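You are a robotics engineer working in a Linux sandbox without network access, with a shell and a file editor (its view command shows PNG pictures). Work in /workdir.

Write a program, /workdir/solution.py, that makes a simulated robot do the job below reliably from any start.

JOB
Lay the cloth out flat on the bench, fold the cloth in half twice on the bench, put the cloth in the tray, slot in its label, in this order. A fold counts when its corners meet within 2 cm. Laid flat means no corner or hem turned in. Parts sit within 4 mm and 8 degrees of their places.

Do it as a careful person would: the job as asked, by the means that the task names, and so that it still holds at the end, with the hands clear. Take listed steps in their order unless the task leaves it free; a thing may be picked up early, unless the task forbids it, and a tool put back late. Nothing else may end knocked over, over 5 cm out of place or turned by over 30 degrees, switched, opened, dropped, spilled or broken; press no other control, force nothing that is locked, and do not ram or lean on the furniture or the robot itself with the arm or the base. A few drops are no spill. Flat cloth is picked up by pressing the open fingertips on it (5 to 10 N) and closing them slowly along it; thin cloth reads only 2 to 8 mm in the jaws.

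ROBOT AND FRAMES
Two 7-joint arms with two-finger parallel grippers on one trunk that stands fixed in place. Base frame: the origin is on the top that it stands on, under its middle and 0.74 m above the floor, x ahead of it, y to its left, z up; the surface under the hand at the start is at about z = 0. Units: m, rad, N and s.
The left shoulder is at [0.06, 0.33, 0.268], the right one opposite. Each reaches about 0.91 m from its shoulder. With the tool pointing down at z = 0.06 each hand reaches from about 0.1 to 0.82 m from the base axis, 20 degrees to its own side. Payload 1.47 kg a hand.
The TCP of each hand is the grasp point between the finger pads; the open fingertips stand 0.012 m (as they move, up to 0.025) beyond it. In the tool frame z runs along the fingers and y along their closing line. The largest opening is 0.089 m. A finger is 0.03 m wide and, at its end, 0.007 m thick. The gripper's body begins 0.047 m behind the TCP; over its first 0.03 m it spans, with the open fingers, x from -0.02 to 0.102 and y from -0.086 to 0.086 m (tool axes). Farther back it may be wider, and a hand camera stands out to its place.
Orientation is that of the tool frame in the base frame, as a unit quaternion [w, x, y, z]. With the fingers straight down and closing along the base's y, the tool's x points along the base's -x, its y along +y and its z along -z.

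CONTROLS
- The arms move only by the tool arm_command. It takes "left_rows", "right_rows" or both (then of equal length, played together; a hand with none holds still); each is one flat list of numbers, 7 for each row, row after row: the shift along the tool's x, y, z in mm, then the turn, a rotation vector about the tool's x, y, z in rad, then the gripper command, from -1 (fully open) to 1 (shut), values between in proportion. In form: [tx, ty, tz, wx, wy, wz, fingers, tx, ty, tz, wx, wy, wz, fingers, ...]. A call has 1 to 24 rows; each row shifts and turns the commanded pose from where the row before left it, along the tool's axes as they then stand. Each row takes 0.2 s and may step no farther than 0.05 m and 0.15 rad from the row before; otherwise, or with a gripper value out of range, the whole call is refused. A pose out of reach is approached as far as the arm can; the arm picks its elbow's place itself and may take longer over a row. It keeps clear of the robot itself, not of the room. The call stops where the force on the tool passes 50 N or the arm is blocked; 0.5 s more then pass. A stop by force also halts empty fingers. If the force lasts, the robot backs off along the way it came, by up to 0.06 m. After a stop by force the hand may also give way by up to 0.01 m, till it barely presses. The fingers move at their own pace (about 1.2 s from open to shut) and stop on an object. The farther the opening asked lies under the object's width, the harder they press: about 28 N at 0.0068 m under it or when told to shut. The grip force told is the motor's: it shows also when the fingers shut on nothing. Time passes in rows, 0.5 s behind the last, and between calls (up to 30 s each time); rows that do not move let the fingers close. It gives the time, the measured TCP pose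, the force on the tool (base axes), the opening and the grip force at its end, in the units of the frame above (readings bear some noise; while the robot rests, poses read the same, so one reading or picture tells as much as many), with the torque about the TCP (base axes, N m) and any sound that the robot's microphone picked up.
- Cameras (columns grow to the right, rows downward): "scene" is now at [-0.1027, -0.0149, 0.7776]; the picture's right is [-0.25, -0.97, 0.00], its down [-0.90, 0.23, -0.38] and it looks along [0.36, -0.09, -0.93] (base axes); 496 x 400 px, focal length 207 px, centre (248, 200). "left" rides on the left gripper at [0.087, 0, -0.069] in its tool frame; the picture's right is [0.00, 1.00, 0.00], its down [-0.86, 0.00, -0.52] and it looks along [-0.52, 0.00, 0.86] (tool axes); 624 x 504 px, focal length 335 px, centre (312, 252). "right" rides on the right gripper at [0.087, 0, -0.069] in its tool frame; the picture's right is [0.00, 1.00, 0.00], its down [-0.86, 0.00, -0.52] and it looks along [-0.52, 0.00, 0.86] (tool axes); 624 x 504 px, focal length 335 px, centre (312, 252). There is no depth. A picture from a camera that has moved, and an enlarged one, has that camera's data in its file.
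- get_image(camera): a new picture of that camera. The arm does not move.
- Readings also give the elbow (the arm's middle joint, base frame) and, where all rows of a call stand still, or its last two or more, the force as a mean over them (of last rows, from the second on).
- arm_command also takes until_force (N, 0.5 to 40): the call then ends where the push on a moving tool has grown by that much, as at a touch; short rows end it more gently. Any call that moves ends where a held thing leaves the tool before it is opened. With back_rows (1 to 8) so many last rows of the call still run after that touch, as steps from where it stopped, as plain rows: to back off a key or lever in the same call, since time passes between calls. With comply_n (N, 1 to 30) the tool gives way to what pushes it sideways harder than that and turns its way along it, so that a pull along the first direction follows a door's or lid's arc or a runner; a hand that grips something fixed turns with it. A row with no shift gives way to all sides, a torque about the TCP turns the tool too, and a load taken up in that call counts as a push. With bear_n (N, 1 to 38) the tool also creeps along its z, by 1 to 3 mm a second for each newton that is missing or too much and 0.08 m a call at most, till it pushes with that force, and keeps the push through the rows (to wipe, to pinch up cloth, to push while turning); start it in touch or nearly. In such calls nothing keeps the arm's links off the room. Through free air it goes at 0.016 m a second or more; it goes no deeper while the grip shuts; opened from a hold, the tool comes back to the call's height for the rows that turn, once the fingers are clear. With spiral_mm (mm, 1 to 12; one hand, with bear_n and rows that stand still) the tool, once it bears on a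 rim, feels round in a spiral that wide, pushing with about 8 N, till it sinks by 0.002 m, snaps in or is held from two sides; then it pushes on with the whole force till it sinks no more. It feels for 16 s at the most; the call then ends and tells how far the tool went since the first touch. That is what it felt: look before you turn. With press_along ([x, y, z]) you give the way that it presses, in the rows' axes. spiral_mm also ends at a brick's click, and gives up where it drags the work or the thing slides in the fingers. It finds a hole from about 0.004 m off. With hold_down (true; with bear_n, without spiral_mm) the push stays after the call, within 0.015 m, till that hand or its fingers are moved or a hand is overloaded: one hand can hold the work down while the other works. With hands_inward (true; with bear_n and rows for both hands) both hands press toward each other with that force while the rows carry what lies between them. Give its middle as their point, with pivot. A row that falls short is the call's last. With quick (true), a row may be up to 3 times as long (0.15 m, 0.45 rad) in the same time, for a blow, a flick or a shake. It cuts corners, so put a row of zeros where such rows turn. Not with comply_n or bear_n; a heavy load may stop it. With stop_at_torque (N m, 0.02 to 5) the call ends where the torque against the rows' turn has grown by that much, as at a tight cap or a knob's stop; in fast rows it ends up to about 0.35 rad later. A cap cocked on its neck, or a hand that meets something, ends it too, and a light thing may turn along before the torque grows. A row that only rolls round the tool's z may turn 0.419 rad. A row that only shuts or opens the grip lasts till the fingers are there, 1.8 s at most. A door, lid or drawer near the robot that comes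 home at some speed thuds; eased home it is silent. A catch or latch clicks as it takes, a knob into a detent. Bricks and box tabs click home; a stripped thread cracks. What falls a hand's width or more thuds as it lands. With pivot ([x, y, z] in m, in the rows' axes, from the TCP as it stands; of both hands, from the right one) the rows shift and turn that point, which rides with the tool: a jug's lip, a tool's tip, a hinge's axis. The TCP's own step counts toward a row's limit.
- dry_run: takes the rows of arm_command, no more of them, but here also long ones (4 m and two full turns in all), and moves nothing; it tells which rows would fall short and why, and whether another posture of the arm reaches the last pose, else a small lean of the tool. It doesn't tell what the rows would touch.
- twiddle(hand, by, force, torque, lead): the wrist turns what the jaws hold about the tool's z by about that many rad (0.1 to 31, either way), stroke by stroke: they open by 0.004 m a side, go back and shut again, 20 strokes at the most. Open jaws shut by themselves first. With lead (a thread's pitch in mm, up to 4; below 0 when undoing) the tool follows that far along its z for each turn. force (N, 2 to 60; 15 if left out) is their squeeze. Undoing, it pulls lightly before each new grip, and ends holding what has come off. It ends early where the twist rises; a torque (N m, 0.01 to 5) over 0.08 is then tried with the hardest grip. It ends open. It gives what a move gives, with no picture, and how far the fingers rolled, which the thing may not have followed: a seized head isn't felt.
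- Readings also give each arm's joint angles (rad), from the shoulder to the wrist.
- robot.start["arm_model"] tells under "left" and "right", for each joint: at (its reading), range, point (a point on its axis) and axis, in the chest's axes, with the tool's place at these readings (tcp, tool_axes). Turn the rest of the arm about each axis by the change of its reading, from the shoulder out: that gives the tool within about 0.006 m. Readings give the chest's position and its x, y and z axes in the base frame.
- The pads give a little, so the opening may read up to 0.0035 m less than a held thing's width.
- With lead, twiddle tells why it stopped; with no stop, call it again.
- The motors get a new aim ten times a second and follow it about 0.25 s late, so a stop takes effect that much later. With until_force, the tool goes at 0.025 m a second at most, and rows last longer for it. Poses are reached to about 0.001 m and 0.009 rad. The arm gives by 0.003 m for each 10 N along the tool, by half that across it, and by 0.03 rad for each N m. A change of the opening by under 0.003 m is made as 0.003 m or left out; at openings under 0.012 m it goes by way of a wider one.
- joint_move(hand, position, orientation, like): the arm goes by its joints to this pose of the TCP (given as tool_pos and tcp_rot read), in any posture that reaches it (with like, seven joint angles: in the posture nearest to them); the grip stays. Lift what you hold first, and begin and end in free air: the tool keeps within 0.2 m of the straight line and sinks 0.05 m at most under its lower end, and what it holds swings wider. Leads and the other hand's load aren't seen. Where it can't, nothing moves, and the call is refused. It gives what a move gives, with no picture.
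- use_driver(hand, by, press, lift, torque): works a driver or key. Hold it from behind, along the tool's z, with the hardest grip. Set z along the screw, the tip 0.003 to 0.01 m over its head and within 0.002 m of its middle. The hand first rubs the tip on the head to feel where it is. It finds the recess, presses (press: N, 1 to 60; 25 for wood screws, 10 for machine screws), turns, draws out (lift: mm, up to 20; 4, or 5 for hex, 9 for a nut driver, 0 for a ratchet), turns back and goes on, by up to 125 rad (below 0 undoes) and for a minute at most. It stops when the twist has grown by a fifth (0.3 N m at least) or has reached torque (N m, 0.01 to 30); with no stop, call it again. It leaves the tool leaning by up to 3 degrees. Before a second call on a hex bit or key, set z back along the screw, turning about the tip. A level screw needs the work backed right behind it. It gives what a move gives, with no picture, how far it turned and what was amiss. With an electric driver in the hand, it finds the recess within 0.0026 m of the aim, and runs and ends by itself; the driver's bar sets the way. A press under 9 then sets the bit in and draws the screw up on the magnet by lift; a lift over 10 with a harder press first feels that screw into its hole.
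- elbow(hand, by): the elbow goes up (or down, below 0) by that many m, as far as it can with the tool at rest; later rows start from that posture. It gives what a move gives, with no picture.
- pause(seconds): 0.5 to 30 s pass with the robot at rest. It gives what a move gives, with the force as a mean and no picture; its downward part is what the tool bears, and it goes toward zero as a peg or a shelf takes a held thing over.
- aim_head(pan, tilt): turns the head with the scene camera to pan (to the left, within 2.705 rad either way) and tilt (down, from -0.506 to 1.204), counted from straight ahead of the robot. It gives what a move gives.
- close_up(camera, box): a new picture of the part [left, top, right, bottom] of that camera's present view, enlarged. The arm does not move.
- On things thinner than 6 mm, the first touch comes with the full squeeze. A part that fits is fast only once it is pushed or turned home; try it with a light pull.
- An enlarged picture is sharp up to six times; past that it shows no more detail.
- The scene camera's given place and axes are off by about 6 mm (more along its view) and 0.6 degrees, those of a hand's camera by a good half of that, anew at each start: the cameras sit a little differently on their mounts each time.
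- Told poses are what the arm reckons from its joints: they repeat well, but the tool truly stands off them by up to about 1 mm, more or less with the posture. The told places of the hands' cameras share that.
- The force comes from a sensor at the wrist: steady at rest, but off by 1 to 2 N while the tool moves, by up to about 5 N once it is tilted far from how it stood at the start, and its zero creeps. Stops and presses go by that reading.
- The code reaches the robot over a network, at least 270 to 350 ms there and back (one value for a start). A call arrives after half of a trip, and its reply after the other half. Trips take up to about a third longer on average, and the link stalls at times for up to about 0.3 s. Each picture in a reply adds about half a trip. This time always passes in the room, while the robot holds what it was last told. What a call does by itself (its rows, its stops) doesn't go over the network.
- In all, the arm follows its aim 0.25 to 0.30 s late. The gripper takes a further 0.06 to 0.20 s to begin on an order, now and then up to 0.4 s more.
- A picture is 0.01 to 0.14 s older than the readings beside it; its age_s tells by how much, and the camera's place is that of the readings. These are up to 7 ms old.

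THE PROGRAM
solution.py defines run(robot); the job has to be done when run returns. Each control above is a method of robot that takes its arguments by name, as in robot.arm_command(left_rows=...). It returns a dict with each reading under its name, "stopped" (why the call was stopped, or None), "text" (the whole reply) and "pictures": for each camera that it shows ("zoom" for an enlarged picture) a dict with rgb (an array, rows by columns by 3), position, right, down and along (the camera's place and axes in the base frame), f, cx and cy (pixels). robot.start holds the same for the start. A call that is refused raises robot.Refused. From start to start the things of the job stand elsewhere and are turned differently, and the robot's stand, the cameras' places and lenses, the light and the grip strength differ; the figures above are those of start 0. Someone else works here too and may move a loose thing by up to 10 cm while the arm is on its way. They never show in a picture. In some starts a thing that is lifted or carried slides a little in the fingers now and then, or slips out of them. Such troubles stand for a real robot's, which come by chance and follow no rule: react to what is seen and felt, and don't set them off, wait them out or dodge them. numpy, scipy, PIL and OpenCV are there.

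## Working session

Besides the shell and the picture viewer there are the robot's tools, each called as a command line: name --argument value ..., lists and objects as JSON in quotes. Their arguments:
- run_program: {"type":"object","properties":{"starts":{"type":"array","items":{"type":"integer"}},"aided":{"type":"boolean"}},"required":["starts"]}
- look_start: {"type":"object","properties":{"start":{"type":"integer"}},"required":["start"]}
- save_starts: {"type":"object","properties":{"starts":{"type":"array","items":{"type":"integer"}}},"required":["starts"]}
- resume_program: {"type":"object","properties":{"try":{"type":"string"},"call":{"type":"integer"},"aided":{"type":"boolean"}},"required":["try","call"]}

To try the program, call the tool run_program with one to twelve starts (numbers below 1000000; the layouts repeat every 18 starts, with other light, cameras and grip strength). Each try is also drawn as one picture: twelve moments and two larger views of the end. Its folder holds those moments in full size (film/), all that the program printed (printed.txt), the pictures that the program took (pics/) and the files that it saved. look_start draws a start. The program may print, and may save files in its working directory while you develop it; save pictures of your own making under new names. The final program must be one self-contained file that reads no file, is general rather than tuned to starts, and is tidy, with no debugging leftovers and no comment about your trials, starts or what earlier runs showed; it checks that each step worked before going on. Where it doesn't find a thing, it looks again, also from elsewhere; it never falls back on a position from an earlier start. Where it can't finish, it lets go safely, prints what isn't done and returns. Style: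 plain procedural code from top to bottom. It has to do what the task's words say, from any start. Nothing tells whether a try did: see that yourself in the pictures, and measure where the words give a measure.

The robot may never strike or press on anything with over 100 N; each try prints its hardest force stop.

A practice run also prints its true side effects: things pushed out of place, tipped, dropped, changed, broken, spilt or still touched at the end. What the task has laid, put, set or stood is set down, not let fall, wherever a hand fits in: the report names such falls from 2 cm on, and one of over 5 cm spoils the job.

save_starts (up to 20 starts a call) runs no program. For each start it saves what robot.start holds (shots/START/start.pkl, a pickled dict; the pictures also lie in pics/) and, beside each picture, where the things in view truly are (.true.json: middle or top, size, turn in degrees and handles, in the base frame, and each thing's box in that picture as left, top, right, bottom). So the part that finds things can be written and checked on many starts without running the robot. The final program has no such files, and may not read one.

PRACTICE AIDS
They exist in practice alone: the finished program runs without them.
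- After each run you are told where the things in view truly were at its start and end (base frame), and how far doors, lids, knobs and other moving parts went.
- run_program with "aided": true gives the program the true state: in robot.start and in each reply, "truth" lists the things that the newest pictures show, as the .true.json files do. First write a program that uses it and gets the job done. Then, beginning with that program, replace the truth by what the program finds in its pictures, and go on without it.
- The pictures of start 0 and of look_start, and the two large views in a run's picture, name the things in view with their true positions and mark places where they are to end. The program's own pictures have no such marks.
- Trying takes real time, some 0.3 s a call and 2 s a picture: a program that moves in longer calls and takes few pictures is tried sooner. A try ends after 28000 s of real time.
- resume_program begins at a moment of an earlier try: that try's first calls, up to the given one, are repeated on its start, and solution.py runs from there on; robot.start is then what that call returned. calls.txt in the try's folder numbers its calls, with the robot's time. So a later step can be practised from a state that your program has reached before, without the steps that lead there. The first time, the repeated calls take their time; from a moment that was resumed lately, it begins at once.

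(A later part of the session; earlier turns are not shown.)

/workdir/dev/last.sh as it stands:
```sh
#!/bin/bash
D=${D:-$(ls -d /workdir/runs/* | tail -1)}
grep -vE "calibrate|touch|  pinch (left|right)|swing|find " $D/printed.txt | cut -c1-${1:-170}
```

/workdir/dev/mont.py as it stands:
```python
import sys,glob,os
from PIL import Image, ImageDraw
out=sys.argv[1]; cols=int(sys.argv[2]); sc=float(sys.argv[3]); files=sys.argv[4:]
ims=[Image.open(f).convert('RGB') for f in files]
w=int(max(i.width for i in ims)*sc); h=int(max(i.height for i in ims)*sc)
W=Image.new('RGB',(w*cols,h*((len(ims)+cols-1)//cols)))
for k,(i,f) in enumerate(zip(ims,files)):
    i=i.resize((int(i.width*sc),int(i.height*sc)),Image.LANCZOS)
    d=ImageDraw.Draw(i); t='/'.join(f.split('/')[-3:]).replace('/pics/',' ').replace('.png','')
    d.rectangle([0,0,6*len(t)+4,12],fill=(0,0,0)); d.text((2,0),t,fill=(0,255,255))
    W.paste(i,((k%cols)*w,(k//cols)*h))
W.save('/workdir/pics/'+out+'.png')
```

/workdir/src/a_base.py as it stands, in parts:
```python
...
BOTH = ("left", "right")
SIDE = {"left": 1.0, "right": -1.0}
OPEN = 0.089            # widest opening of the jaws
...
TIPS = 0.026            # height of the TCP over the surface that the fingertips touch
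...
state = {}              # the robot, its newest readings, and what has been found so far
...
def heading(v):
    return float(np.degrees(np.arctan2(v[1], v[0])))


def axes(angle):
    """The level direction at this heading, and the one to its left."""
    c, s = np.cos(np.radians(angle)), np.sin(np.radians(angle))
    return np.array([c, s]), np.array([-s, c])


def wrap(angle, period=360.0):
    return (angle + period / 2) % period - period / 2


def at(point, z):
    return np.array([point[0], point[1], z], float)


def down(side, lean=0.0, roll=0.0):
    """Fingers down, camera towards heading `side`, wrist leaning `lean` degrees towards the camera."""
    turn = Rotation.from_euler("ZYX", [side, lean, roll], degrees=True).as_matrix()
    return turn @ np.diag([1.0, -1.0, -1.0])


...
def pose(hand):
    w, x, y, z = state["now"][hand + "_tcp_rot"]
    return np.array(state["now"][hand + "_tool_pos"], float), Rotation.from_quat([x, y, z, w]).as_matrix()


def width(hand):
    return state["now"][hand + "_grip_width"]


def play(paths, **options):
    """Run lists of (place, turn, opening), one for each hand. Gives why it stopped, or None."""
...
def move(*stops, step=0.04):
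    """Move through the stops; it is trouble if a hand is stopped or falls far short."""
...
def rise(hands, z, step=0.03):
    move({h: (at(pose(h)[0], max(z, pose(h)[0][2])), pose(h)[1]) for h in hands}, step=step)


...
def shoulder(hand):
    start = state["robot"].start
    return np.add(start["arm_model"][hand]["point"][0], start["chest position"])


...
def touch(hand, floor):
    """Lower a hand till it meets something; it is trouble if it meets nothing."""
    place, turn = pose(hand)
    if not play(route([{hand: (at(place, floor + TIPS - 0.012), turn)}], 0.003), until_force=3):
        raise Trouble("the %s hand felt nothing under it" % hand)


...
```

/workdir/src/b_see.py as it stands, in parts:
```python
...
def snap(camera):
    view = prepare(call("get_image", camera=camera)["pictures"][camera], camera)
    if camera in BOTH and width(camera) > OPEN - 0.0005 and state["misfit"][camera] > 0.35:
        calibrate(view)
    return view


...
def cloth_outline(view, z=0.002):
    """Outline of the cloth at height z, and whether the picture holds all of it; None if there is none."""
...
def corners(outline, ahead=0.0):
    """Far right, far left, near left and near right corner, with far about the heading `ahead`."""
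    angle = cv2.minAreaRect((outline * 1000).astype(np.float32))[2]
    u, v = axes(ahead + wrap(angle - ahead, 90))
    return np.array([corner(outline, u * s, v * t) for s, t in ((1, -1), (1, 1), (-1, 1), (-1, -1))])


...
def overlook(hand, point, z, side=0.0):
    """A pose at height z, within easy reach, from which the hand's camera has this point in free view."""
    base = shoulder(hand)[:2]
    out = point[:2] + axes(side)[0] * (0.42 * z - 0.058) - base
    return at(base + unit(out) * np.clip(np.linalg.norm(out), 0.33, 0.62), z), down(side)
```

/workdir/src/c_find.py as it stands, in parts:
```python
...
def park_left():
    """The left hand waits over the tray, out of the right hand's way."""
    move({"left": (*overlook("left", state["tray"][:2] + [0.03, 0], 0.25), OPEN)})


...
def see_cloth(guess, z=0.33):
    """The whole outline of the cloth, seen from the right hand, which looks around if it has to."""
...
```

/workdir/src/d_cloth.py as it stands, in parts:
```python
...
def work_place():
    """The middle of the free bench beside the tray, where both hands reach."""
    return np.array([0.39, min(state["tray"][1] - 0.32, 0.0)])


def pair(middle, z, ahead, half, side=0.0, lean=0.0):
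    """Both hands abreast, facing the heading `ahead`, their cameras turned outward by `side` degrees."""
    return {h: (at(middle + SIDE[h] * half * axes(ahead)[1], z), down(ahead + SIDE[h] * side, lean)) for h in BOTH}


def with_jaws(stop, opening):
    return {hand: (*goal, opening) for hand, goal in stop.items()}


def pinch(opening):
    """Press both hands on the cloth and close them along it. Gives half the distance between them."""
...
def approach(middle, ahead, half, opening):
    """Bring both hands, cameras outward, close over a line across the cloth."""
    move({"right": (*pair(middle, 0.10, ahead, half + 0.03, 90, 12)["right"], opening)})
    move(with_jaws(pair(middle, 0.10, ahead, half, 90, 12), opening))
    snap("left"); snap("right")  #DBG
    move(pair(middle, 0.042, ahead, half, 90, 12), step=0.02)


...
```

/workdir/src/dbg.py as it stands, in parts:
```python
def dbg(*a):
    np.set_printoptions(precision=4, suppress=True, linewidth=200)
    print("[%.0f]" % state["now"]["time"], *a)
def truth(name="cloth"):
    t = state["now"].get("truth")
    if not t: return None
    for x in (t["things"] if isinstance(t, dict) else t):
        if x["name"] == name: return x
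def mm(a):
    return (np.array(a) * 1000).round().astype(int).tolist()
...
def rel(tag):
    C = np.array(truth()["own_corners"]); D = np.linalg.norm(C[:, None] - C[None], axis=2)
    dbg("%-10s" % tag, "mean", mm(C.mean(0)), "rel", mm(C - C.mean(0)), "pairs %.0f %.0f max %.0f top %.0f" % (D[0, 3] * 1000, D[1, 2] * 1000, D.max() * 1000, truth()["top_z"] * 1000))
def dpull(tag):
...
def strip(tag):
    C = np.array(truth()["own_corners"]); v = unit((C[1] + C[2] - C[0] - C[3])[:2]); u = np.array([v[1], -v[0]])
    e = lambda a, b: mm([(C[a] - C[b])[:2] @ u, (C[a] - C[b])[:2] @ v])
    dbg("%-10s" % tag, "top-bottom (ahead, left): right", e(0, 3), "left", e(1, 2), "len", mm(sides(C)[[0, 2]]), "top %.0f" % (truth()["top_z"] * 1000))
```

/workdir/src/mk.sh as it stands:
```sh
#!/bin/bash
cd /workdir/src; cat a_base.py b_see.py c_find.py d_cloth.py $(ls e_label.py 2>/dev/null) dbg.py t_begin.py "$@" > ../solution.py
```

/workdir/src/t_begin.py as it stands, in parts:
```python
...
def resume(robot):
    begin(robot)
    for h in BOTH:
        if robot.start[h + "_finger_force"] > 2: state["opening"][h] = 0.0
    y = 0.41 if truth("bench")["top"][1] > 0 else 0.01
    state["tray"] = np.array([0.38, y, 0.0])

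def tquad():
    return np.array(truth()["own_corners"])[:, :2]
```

View /workdir/pics/m.png

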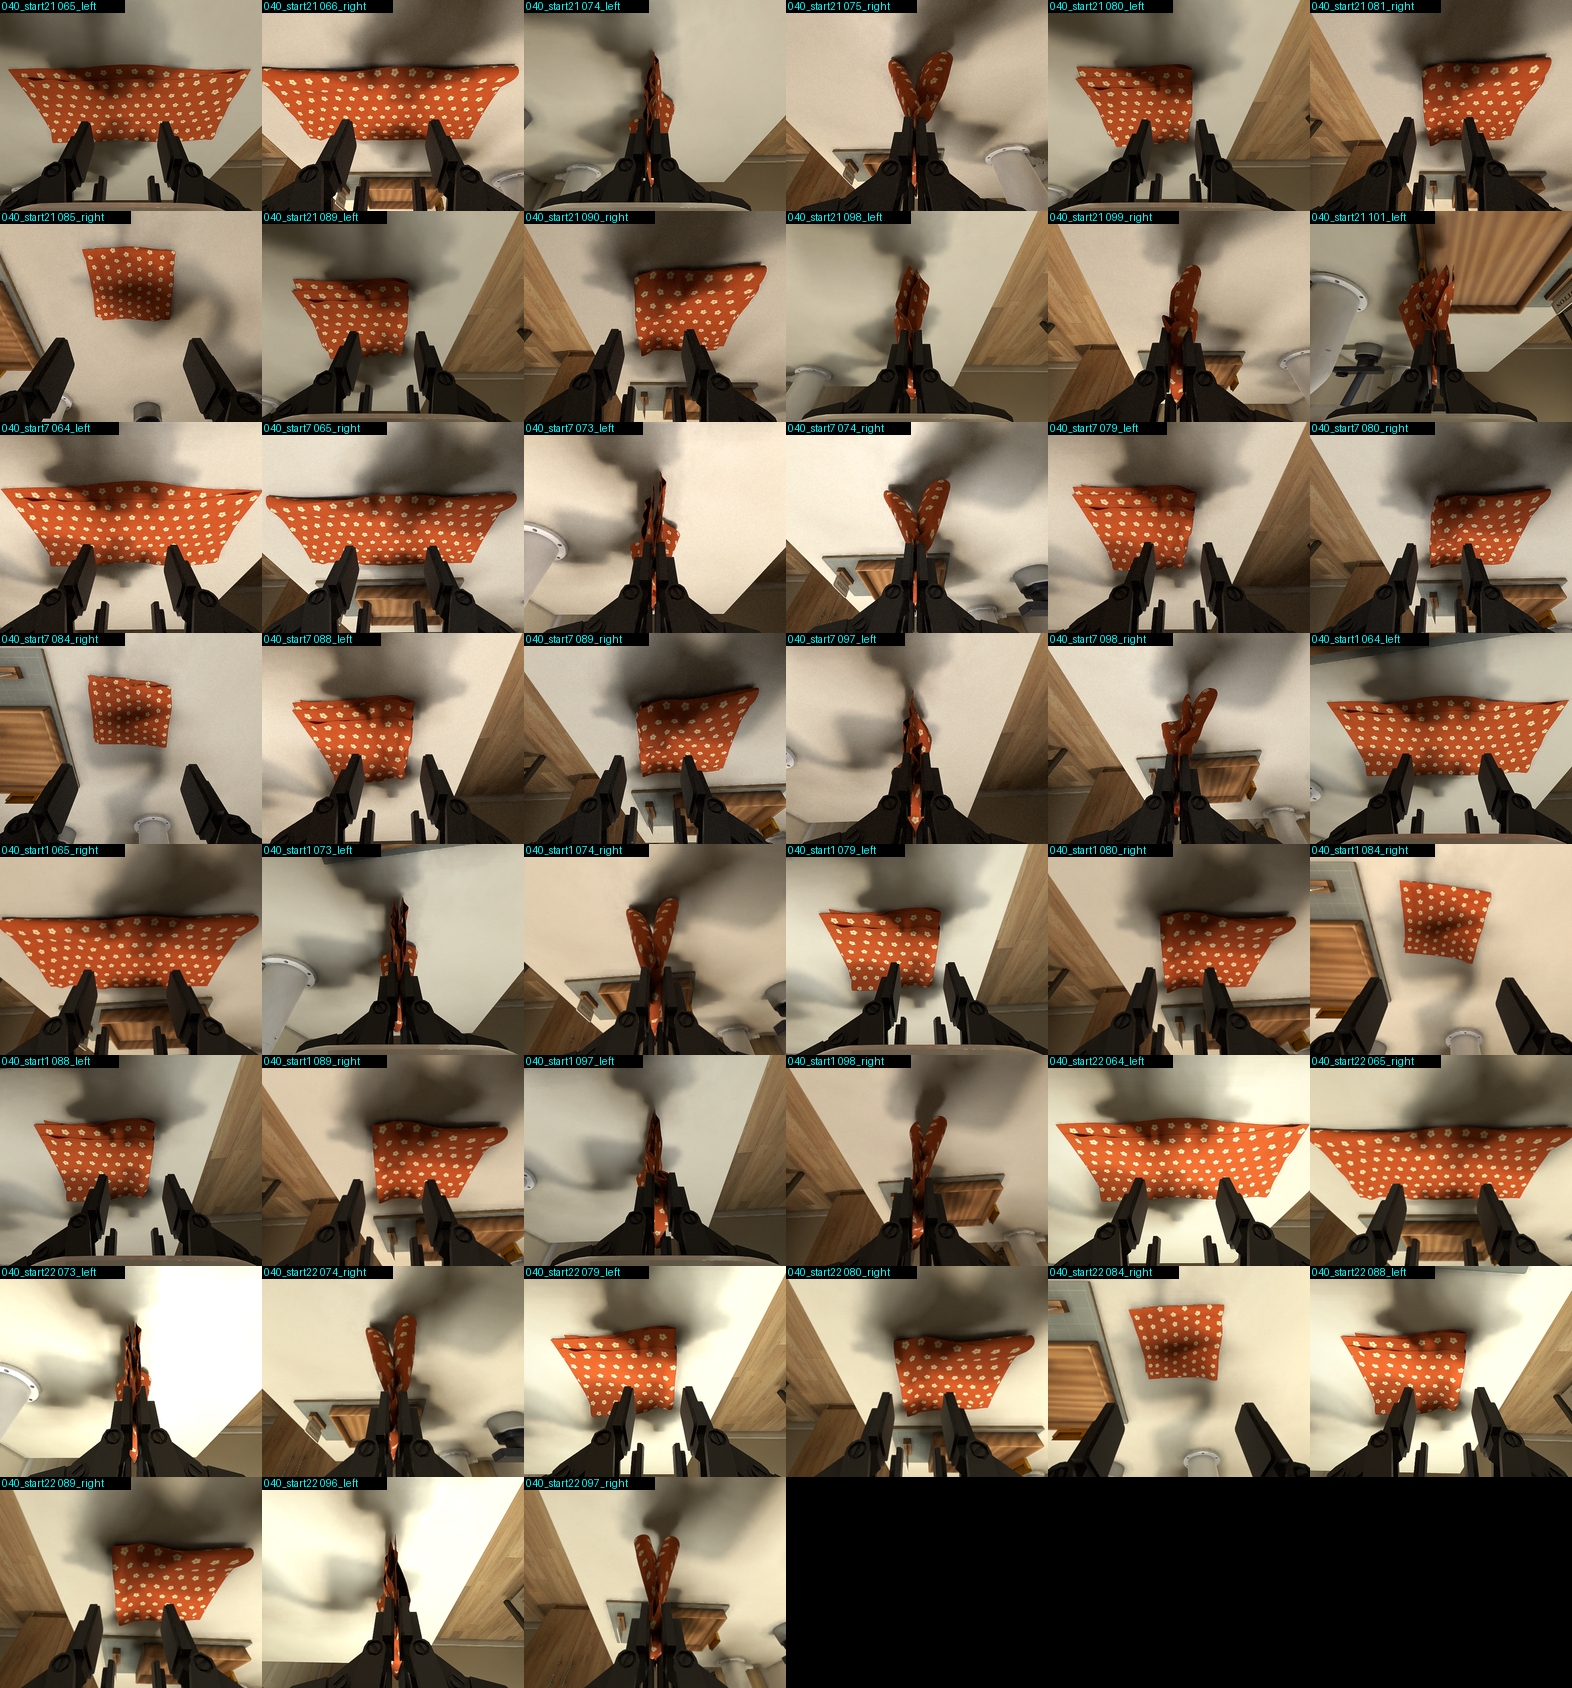

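```bash
cd /workdir/src && python3 - <<'EOF'
s=open('dbg.py').read()
s=s.replace('''    print("[%.0f]" % state["now"]["time"], *a)''','''    with open("log.txt", "a") as f: print("[%.0f]" % state["now"]["time"], *a, file=f)
def say(*a):
    dbg(*a); print(*a)''')
s=s.replace('''    dbg("%-10s" % tag, "mean"''','''    say("%-10s" % tag, "mean"''').replace('''    dbg("%-10s" % tag, "top-bottom''','''    say("%-10s" % tag, "top-bottom''')
open('dbg.py','w').write(s)
EOF
sed -i 's/printed.txt/log.txt/' ../dev/last.sh
for s in 21 7 1 22; do awk '$2>88 && $2<104' ../runs/040_start$s/calls.txt | grep get_image | tr '\n' ';'; echo; done
cat > t_p.py <<'EOF'

def run(robot):
    resume(robot)
    move({"right": (*overlook("right", work_place() + [0.02, 0.06], 0.28), OPEN)})
    outline = cloth_outline(snap("right"))[0]
    quad = corners(outline); C = tquad()
    far, near = (C[0] + C[3]) / 2, (C[1] + C[2]) / 2
    ahead = heading(far - near)
    u, v = axes(ahead)
    mid = (far + near) / 2 - SHIFT * u
    band = outline[np.abs((outline - mid) @ u) < 0.02] @ v
    left, right = band.max() - INL, band.min() + INR
    middle = mid + v * ((left + right) / 2 - mid @ v)
    approach(middle, ahead, (left - right) / 2, W0)
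    for hand in BOTH:
        touch(hand, 0.0)
    steps = [W0] + list(np.linspace(W0, 0.012, ROWS)) + [0.0] * 3
    play({h: [(*pose(h), w) for w in steps] for h in BOTH}, bear_n=FORCE)
    half = np.linalg.norm((pose("left")[0] - pose("right")[0])[:2]) / 2 + 0.001
    snap("left"); snap("right"); D = tquad() - C
    say("moved", mm(D @ u), mm(D @ v), "tcp", [mm((pose(h)[0][:2] - mid) @ u) for h in BOTH], "w", [mm(width(h)) for h in BOTH], "half", mm(half))
    move(pair(middle, 0.05, ahead, half, 90, 12), pair(middle, 0.17, ahead, half, 90, 12), step=0.015)
    snap("left"); snap("right"); C = np.array(truth()["own_corners"]); d = (C[0] + C[3] - C[1] - C[2]) / 2
    say("hang far-near: lateral", mm(d[:2] @ v), "z", mm(d[2]), "w", [mm(width(h)) for h in BOTH]); rel("hang")
EOF
cat > pp.sh <<'EOF'
#!/bin/bash
# pp.sh main.py 'PARAMS'
echo "$2" > /tmp/par.py; /workdir/src/mk.sh /tmp/par.py $1
EOF
chmod +x pp.sh; ./pp.sh t_p.py 'SHIFT,INL,INR,W0,ROWS,FORCE=0,0.024,0.010,0.06,6,7'
```

```text
47 93.4 s get_image;50 100.6 s get_image;51 101.1 s get_image;
46 101.5 s get_image;
46 94.4 s get_image;49 101.9 s get_image;50 102.3 s get_image;
46 98.2 s get_image;
```

resume_program --try "040_start21" --call 47 --aided true

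```text
start 21: the program ran to its end; ended at 124 s after 15 calls; force stops 0; side effects: cover cotton is still touched; picture: runs/041_start21/film.png
truly, at the start (base frame, m): cloth middle [0.294, -0.287, 0.006], its own corners [[0.414, -0.409, 0.003], [0.447, -0.204, 0.005], [0.157, -0.186, 0.001], [0.149, -0.324, 0.001]], 60% lying open; bench top [0.225, 0.18, 0.0], turned 90.0 degrees; tray top [0.38, 0.41, 0.014], turned 90.0 degrees; label card middle [0.55, 0.37, 0.035], turned 90.0 degrees; tray middle [0.38, 0.41, 0.037], turned 90.0 degrees; fabric project board middle [0.42, 0.41, 0.012], turned 90.0 degrees
truly, at the end (base frame, m): cloth middle [0.41, 0.06, 0.087], its own corners [[0.412, 0.128, 0.019], [0.406, 0.127, 0.02], [0.405, 0.136, 0.014], [0.411, 0.131, 0.018]], 6% lying open; bench top [0.225, 0.18, 0.0], turned 90.0 degrees; tray top [0.38, 0.41, 0.014], turned 90.0 degrees; label card middle [0.55, 0.37, 0.035], turned 90.0 degrees; tray middle [0.38, 0.41, 0.037], turned 90.0 degrees; fabric project board middle [0.42, 0.41, 0.012], turned 90.0 degrees
moved [-24, 25, 26, -24] [-1, -2, -1, 0] tcp [2, 1] w [4, 3] half 60
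hang far-near: lateral -1 z 1 w [4, 3]
hang       mean [404, 130, 18] rel [[5, -2, 1], [-2, -3, 2], [-4, 5, -4], [3, 1, 0]] pairs 4 10 max 12 top 164
```

```bash
cd /workdir/src && ./pp.sh t_p.py 'SHIFT,INL,INR,W0,ROWS,FORCE=0,0.024,0.028,0.06,6,7'
```

```text
(no output)
```

resume_program --try "040_start21" --call 47 --aided true

```text
start 21: the program ran to its end; ended at 124 s after 15 calls; force stops 0; side effects: cover cotton is still touched; picture: runs/042_start21/film.png
truly, at the start (base frame, m): cloth middle [0.294, -0.287, 0.006], its own corners [[0.414, -0.409, 0.003], [0.447, -0.204, 0.005], [0.157, -0.186, 0.001], [0.149, -0.324, 0.001]], 60% lying open; bench top [0.225, 0.18, 0.0], turned 90.0 degrees; tray top [0.38, 0.41, 0.014], turned 90.0 degrees; label card middle [0.55, 0.37, 0.035], turned 90.0 degrees; tray middle [0.38, 0.41, 0.037], turned 90.0 degrees; fabric project board middle [0.42, 0.41, 0.012], turned 90.0 degrees
truly, at the end (base frame, m): cloth middle [0.409, 0.06, 0.089], its own corners [[0.406, 0.129, 0.018], [0.403, 0.119, 0.02], [0.401, 0.132, 0.012], [0.405, 0.13, 0.018]], 6% lying open; bench top [0.225, 0.18, 0.0], turned 90.0 degrees; tray top [0.38, 0.41, 0.014], turned 90.0 degrees; label card middle [0.55, 0.37, 0.035], turned 90.0 degrees; tray middle [0.38, 0.41, 0.037], turned 90.0 degrees; fabric project board middle [0.42, 0.41, 0.012], turned 90.0 degrees
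moved [-24, 28, 27, -24] [-1, -6, -3, 0] tcp [2, 2] w [5, 3] half 51
hang far-near: lateral 4 z 2 w [5, 3]
hang       mean [406, 128, 17] rel [[2, 2, 2], [-1, -9, 3], [-3, 5, -5], [1, 3, 1]] pairs 2 15 max 15 top 165
```

```bash
cd /workdir/src && ./pp.sh t_p.py 'SHIFT,INL,INR,W0,ROWS,FORCE=0,0.024,0.018,0.04,12,10'
```

```text
(no output)
```

resume_program --try "040_start21" --call 47 --aided true

```text
start 21: the program ran to its end; ended at 119 s after 15 calls; force stops 0; side effects: cover cotton is still touched; picture: runs/043_start21/film.png
truly, at the start (base frame, m): cloth middle [0.294, -0.287, 0.006], its own corners [[0.414, -0.409, 0.003], [0.447, -0.204, 0.005], [0.157, -0.186, 0.001], [0.149, -0.324, 0.001]], 60% lying open; bench top [0.225, 0.18, 0.0], turned 90.0 degrees; tray top [0.38, 0.41, 0.014], turned 90.0 degrees; label card middle [0.55, 0.37, 0.035], turned 90.0 degrees; tray middle [0.38, 0.41, 0.037], turned 90.0 degrees; fabric project board middle [0.42, 0.41, 0.012], turned 90.0 degrees
truly, at the end (base frame, m): cloth middle [0.401, 0.056, 0.083], its own corners [[0.419, 0.131, 0.011], [0.395, 0.096, 0.014], [0.397, 0.112, 0.009], [0.418, 0.122, 0.001]], 9% lying open; bench top [0.225, 0.18, 0.0], turned 90.0 degrees; tray top [0.38, 0.41, 0.014], turned 90.0 degrees; label card middle [0.55, 0.37, 0.035], turned 90.0 degrees; tray middle [0.38, 0.41, 0.037], turned 90.0 degrees; fabric project board middle [0.42, 0.41, 0.012], turned 90.0 degrees
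moved [-11, 22, 23, -10] [-1, 2, 4, -1] tcp [2, 3] w [2, 4] half 55
hang far-near: lateral 22 z -6 w [2, 2]
hang       mean [405, 116, 9] rel [[13, 15, 2], [-15, -19, 5], [-11, -3, 0], [13, 6, -8]] pairs 13 17 max 44 top 155
```

```bash
cd /workdir && python3 dev/mont.py m 4 0.62 $(for r in 041 042 043; do ls runs/${r}_*/pics/*.png | tail -4; done)
```

```text
(no output)
```

View /workdir/pics/m.png

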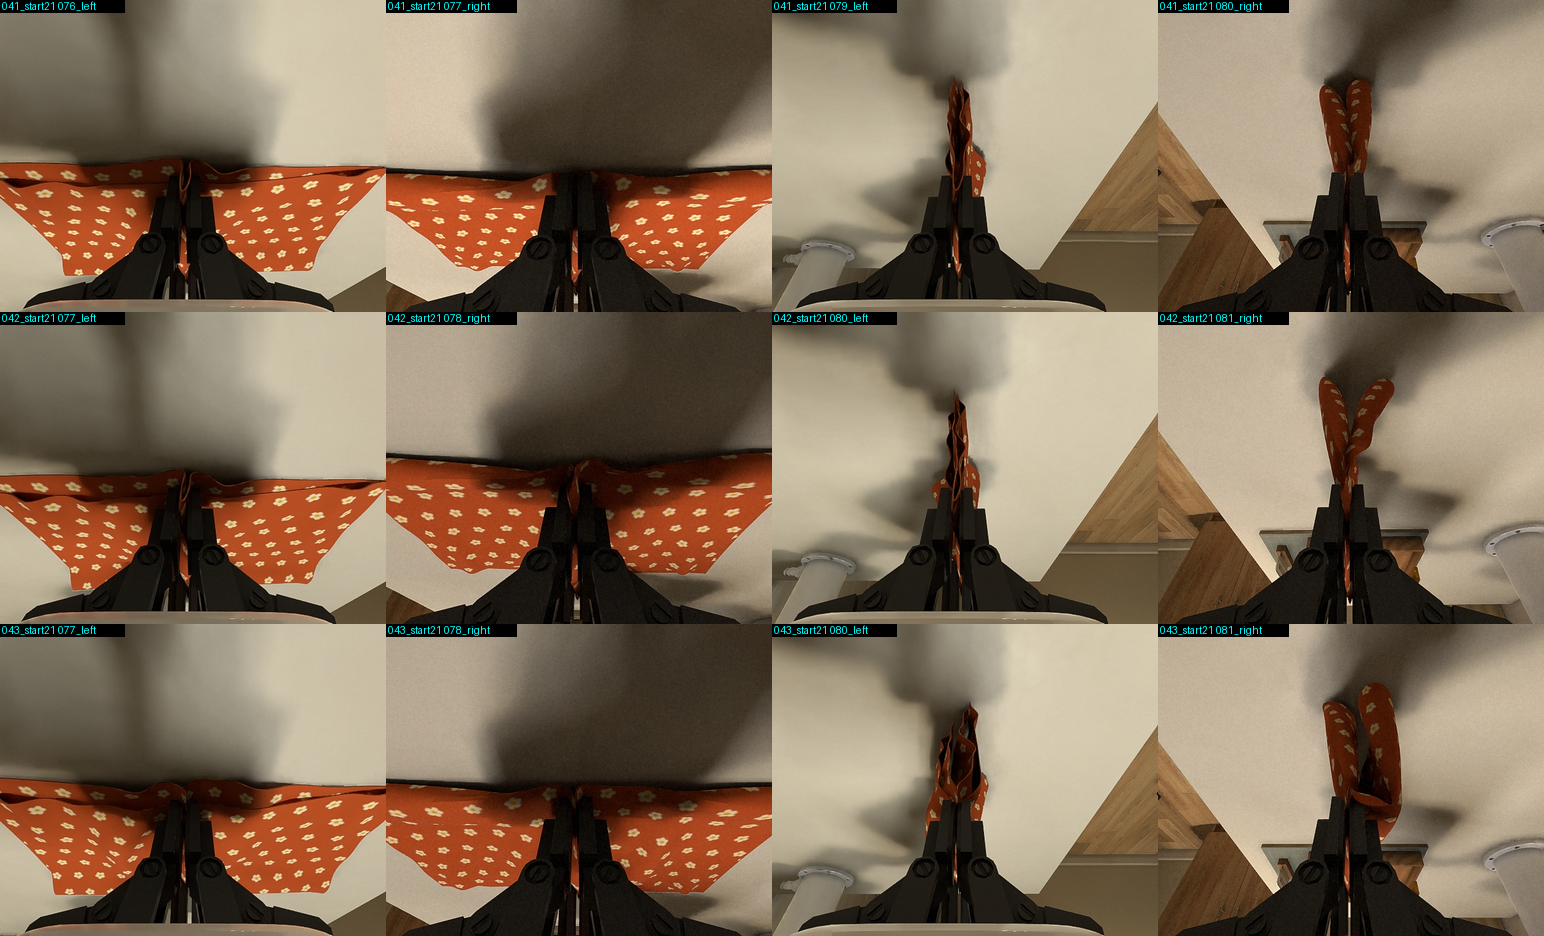

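```bash
cd /workdir/src && for s in 21 7 1 22; do awk '$2>130 && $2<150' ../runs/040_start$s/calls.txt | grep get_image | tr '\n' ';'; echo; done
cat > t_t.py <<'EOF'

def run(robot):
    resume(robot)
    outline = see_cloth(np.array(truth()["centre"][:2]), 0.2); rel("packet")
    quad = corners(outline)
    ahead = heading(quad[1] + quad[0] - quad[2] - quad[3])
    u, v = axes(ahead)
    edge = np.percentile(outline @ u, 88)
    band = outline[np.abs(outline @ u - (edge - HEM - W0 / 2)) < 0.02] @ v
    left, right = band.max() - INL, band.min() + INR
    middle = (edge - HEM - W0 / 2) * u + (left + right) / 2 * v
    approach(middle, ahead, (left - right) / 2, W0)
    half = pinch(W0) + 0.001
    snap("left"); snap("right"); rel("pinched"); say([mm(width(h)) for h in BOTH], mm(half))
    tray, facing = state["tray"][:2], wrap(state["tray"][2], 90)
    u = axes(facing)[0]
    lean = 12 if np.linalg.norm(tray - shoulder("right")[:2]) < 0.65 else 25
    hang = 0.145 - HEM - W0
    z = 0.014 + TIPS + hang
    move(pair(middle, 0.05, ahead, half, 90, 12), pair(middle - 0.04 * u, z + 0.05, ahead, half, 90, 12), step=0.015)
    snap("left"); snap("right"); rel("hang")
    end = 0.07 - HEM - W0 + 0.01
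    move(pair(tray + (end - hang - 0.035) * u + 0.04 * u, z + 0.05, facing, half, 90, lean), pair(tray + (end - hang - 0.01) * u + 0.02 * u, z + 0.03, facing, half, 90, lean), step=0.025)
    snap("left"); snap("right"); rel("over tray")
    move(*[pair(tray + (end + forth) * u + 0.02 * u, h, facing, half, 90, lean) for forth, h in ((-hang, z), (-hang + 0.03, z - 0.015), (0, 0.062))], step=0.01)
    snap("left"); snap("right"); rel("laid")
    move(pair(tray + (end + 0.017) * u, 0.047, facing, half, 90, lean), step=0.005)
    play({h: [(*pose(h), 0.0)] * 4 for h in BOTH}, bear_n=4)
    play({h: [(pose(h)[0] + at(u, 0) * 0.25 * W0 * k, pose(h)[1], W0 * k) for k in np.arange(1, 9) / 8] for h in BOTH}, bear_n=4)
    snap("left"); snap("right"); rel("spread")
    rise(BOTH, 0.13, 0.015)
    move({"right": (*overlook("right", work_place(), 0.2, -90), OPEN)})
    park_left()
    snap("left"); rel("in tray")
EOF
./pp.sh t_t.py 'W0,HEM,INL,INR=0.07,0.012,0.024,0.014'
```

```text
62 131.4 s get_image;63 131.9 s get_image;66 139.3 s get_image;69 146.9 s get_image;70 147.3 s get_image;
61 139.4 s get_image;62 139.9 s get_image;65 147.2 s get_image;
61 133.5 s get_image;62 133.9 s get_image;65 141.4 s get_image;68 148.6 s get_image;69 149.1 s get_image;
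61 138.6 s get_image;62 139.1 s get_image;65 146.5 s get_image;
```

resume_program --try "040_start22" --call 65 --aided true

```text
start 22: the program ran to its end; ended at 198 s after 30 calls; force stops 0; side effects: none; picture: runs/044_start22/film.png
truly, at the start (base frame, m): cloth middle [0.213, -0.71, 0.006], its own corners [[0.334, -0.832, 0.003], [0.365, -0.625, 0.005], [0.075, -0.61, 0.001], [0.068, -0.747, 0.001]], 59% lying open; bench top [0.225, -0.22, 0.0], turned 90.0 degrees; tray top [0.38, 0.01, 0.014], turned 90.0 degrees; label card middle [0.55, -0.03, 0.035], turned 90.0 degrees; tray middle [0.38, 0.01, 0.037], turned 90.0 degrees; fabric project board middle [0.42, 0.01, 0.012], turned 90.0 degrees
truly, at the end (base frame, m): cloth middle [0.367, 0.014, 0.024], its own corners [[0.416, 0.013, 0.015], [0.328, 0.08, 0.017], [0.328, 0.099, 0.016], [0.343, 0.113, 0.015]], 20% lying open; bench top [0.225, -0.22, 0.0], turned 90.0 degrees; tray top [0.38, 0.01, 0.014], turned 90.0 degrees; label card middle [0.55, -0.03, 0.035], turned 90.0 degrees; tray middle [0.38, 0.01, 0.037], turned 90.0 degrees; fabric project board middle [0.42, 0.01, 0.012], turned 90.0 degrees
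packet     mean [406, -186, 2] rel [[11, 7, -1], [-3, -10, 2], [-7, 2, 0], [0, 2, -1]] pairs 12 13 max 22 top 20
pinched    mean [439, -181, 3] rel [[10, 7, 1], [-5, -14, 1], [-5, 2, 0], [0, 4, -1]] pairs 11 16 max 26 top 34
[12, 10] 63
hang       mean [455, -182, 44] rel [[7, -4, -43], [-1, -11, 16], [-6, 6, 13], [0, 8, 14]] pairs 59 18 max 60 top 152
over tray  mean [339, 72, 40] rel [[70, -64, -25], [-27, 7, 9], [-32, 24, 5], [-10, 34, 11]] pairs 133 18 max 139 top 136
laid       mean [360, 76, 16] rel [[59, -61, -1], [-23, 4, 1], [-25, 21, 0], [-11, 35, -1]] pairs 119 17 max 119 top 66
spread     mean [354, 76, 16] rel [[62, -63, -1], [-26, 4, 1], [-25, 22, 0], [-10, 37, -1]] pairs 124 18 max 124 top 48
in tray    mean [354, 76, 16] rel [[62, -63, -1], [-26, 4, 1], [-26, 23, 0], [-11, 37, -1]] pairs 124 19 max 124 top 49
```

```bash
cd /workdir && python3 dev/mont.py m 4 0.62 $(ls runs/044_*/pics/*.png | tail -13 | sed '6d')
```

```text
(no output)
```

View /workdir/pics/m.png

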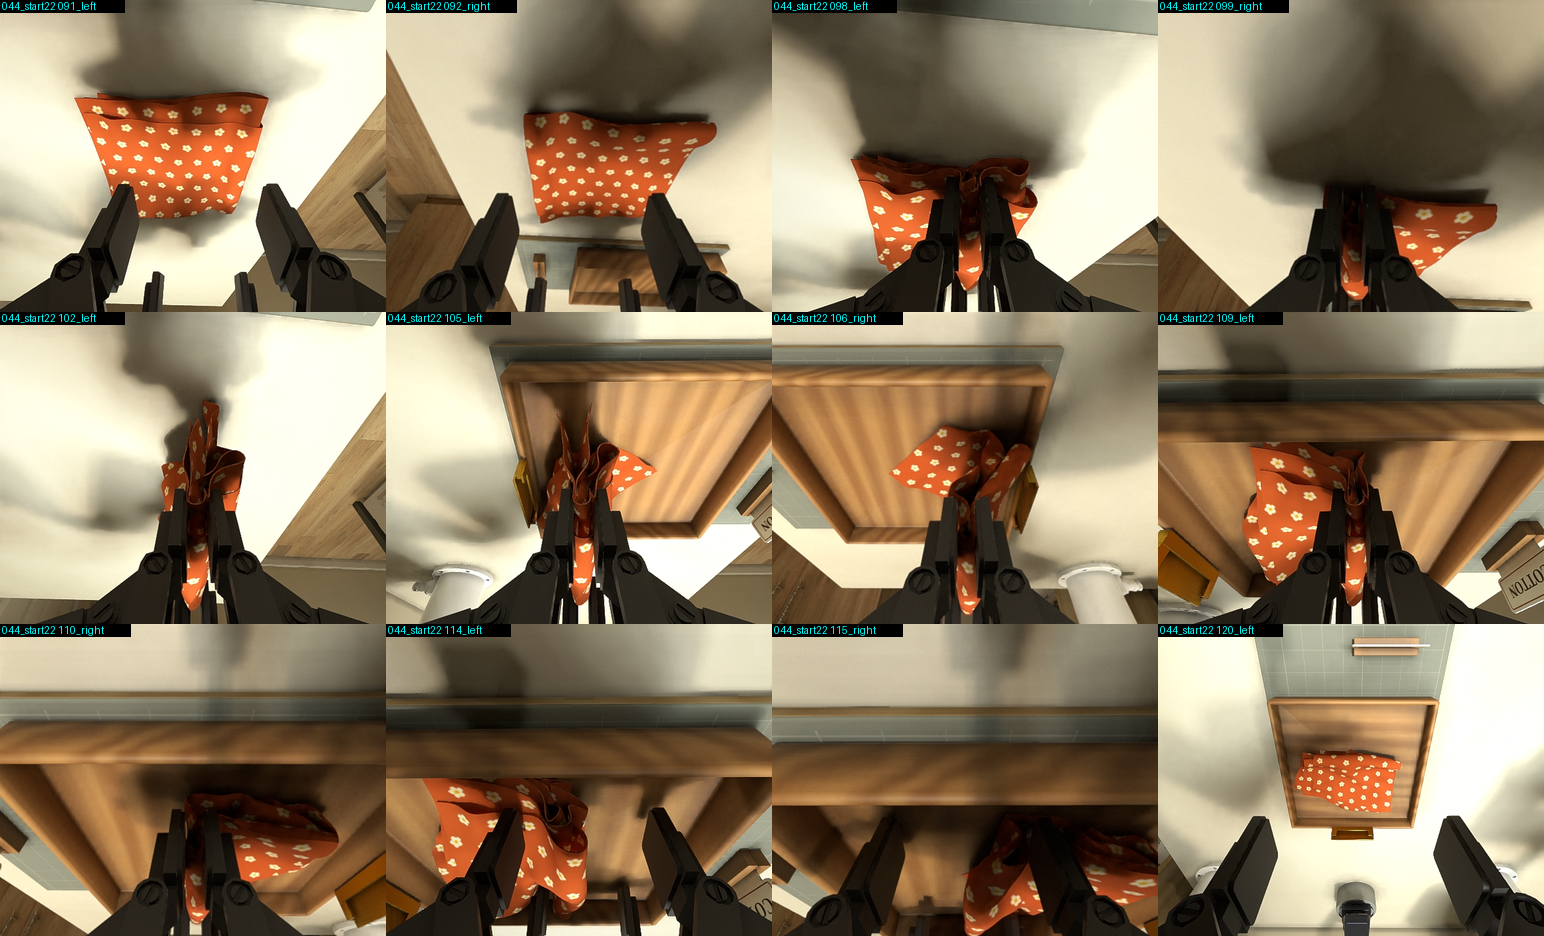

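```bash
cd /workdir/src && python3 - <<'EOF'
s=open('d_cloth.py').read()
s=s.replace('''def pair(middle, z, ahead, half, side=0.0, lean=0.0):''','''def pair(middle, z, ahead, half, side=0.0, lean=0.0, tilt=0.0):''')
s=s.replace('''down(ahead + SIDE[h] * side, lean)) for h in BOTH}''','''down(ahead + SIDE[h] * side, lean, SIDE[h] * tilt))
            for h in BOTH}''')
open('d_cloth.py','w').write(s)
EOF
cat > t_t.py <<'EOF'

def run(robot):
    resume(robot)
    outline = see_cloth(np.array(truth()["centre"][:2]), 0.2); rel("packet")
    quad = corners(outline)
    ahead = heading(quad[1] + quad[0] - quad[2] - quad[3])
    u, v = axes(ahead)
    edge = np.percentile(outline @ u, 88)
    band = outline[np.abs(outline @ u - (edge - 0.02)) < 0.012] @ v
    left, right = band.max() - INL, band.min() + INR
    middle = (edge - 0.01) * u + (left + right) / 2 * v; half = (left - right) / 2
    move({"right": (*pair(middle, 0.10, ahead, half + 0.03, 90, 12)["right"], 0.06)})
    move(with_jaws(pair(middle, 0.10, ahead, half, 90, 12), 0.06))
    spot = {}
    for h in BOTH:
        o = cloth_outline(snap(h), 0.006)[0]; p = pose(h)[0][:2]
        spot[h] = p + (((o - p)[np.abs((o - p) @ v) < 0.012] @ u).max() - DEPTH + W0 / 2 + TIPS * np.sin(np.radians(TILT))) * u
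    ahead = heading(spot["left"] - spot["right"]) - 90; u, v = axes(ahead); middle = (spot["left"] + spot["right"]) / 2
    move(with_jaws(pair(middle, 0.07, ahead, half, 90, LEAN, TILT), W0), pair(middle, 0.045, ahead, half, 90, LEAN, TILT), step=0.02)
    half = pinch(W0) + 0.001
    snap("left"); snap("right"); rel("pinched"); say([mm(width(h)) for h in BOTH], mm(half))
    tray, facing = state["tray"][:2], wrap(state["tray"][2], 90)
    lean = 12 if np.linalg.norm(tray - shoulder("right")[:2]) < 0.65 else 25
    move(pair(middle, 0.05, ahead, half, 90, LEAN), pair(middle - 0.07 * u, 0.21, ahead, half, 90, LEAN), step=0.015)
    snap("left"); snap("right"); rel("hang"); say([mm(width(h)) for h in BOTH])
    u = axes(facing)[0]
    move(pair(tray - 0.04 * u, 0.21, facing, half, 90, lean), pair(tray - 0.06 * u, 0.18, facing, half, 90, lean), step=0.02)
    snap("left"); rel("over tray")
    move(*[pair(tray + forth * u, z, facing, half, 90, lean, tilt)
           for forth, z, tilt in ((-0.05, 0.165, 0), (-0.02, 0.145, 0), (0.025, 0.10, 5), (0.07, 0.055, 15), (0.075, 0.05, 15))], step=0.012)
    snap("left"); snap("right"); rel("laid")
    play({h: [(*pose(h), 0.025)] * 3 for h in BOTH})
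    rise(BOTH, 0.13, 0.015)
    move({"right": (*overlook("right", work_place(), 0.2, -90), OPEN)})
    park_left()
    snap("left"); rel("in tray")
EOF
./pp.sh t_t.py 'W0,DEPTH,INL,INR,LEAN,TILT=0.036,0.027,0.024,0.014,7,11'
```

```text
(no output)
```

resume_program --try "040_start22" --call 65 --aided true

```text
start 22: the program ran to its end; ended at 198 s after 25 calls; force stops 0; side effects: none; picture: runs/045_start22/film.png
truly, at the start (base frame, m): cloth middle [0.213, -0.71, 0.006], its own corners [[0.334, -0.832, 0.003], [0.365, -0.625, 0.005], [0.075, -0.61, 0.001], [0.068, -0.747, 0.001]], 59% lying open; bench top [0.225, -0.22, 0.0], turned 90.0 degrees; tray top [0.38, 0.01, 0.014], turned 90.0 degrees; label card middle [0.55, -0.03, 0.035], turned 90.0 degrees; tray middle [0.38, 0.01, 0.037], turned 90.0 degrees; fabric project board middle [0.42, 0.01, 0.012], turned 90.0 degrees
truly, at the end (base frame, m): cloth middle [0.386, 0.009, 0.019], its own corners [[0.324, 0.091, 0.015], [0.314, 0.059, 0.018], [0.31, 0.077, 0.017], [0.32, 0.088, 0.015]], 27% lying open; bench top [0.225, -0.22, 0.0], turned 90.0 degrees; tray top [0.38, 0.01, 0.014], turned 90.0 degrees; label card middle [0.55, -0.03, 0.035], turned 90.0 degrees; tray middle [0.38, 0.01, 0.037], turned 90.0 degrees; fabric project board middle [0.42, 0.01, 0.012], turned 90.0 degrees
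packet     mean [406, -186, 2] rel [[11, 7, -1], [-3, -10, 2], [-7, 2, 0], [0, 2, -1]] pairs 12 13 max 22 top 20
pinched    mean [411, -186, 2] rel [[7, 7, -1], [1, -12, 2], [-6, 1, 1], [-2, 3, -1]] pairs 10 15 max 20 top 21
[2, 3] 63
hang       mean [475, -182, 44] rel [[6, 10, 2], [-5, -22, 3], [-7, -1, -6], [5, 12, 3]] pairs 3 23 max 35 top 190
[2, 2]
over tray  mean [312, 84, 24] rel [[7, 9, 2], [-5, -17, 3], [-8, -1, -7], [6, 10, 2]] pairs 1 19 max 29 top 167
laid       mean [317, 79, 16] rel [[7, 12, -1], [-3, -20, 2], [-7, -2, 1], [3, 9, -1]] pairs 5 18 max 34 top 39
in tray    mean [317, 79, 16] rel [[7, 12, -1], [-3, -20, 2], [-7, -2, 1], [3, 9, -1]] pairs 5 18 max 34 top 35
```

```bash
cd /workdir && python3 dev/mont.py m 4 0.62 $(ls runs/045_*/pics/*.png | tail -10 | sed '1,2d')
```

```text
(no output)
```

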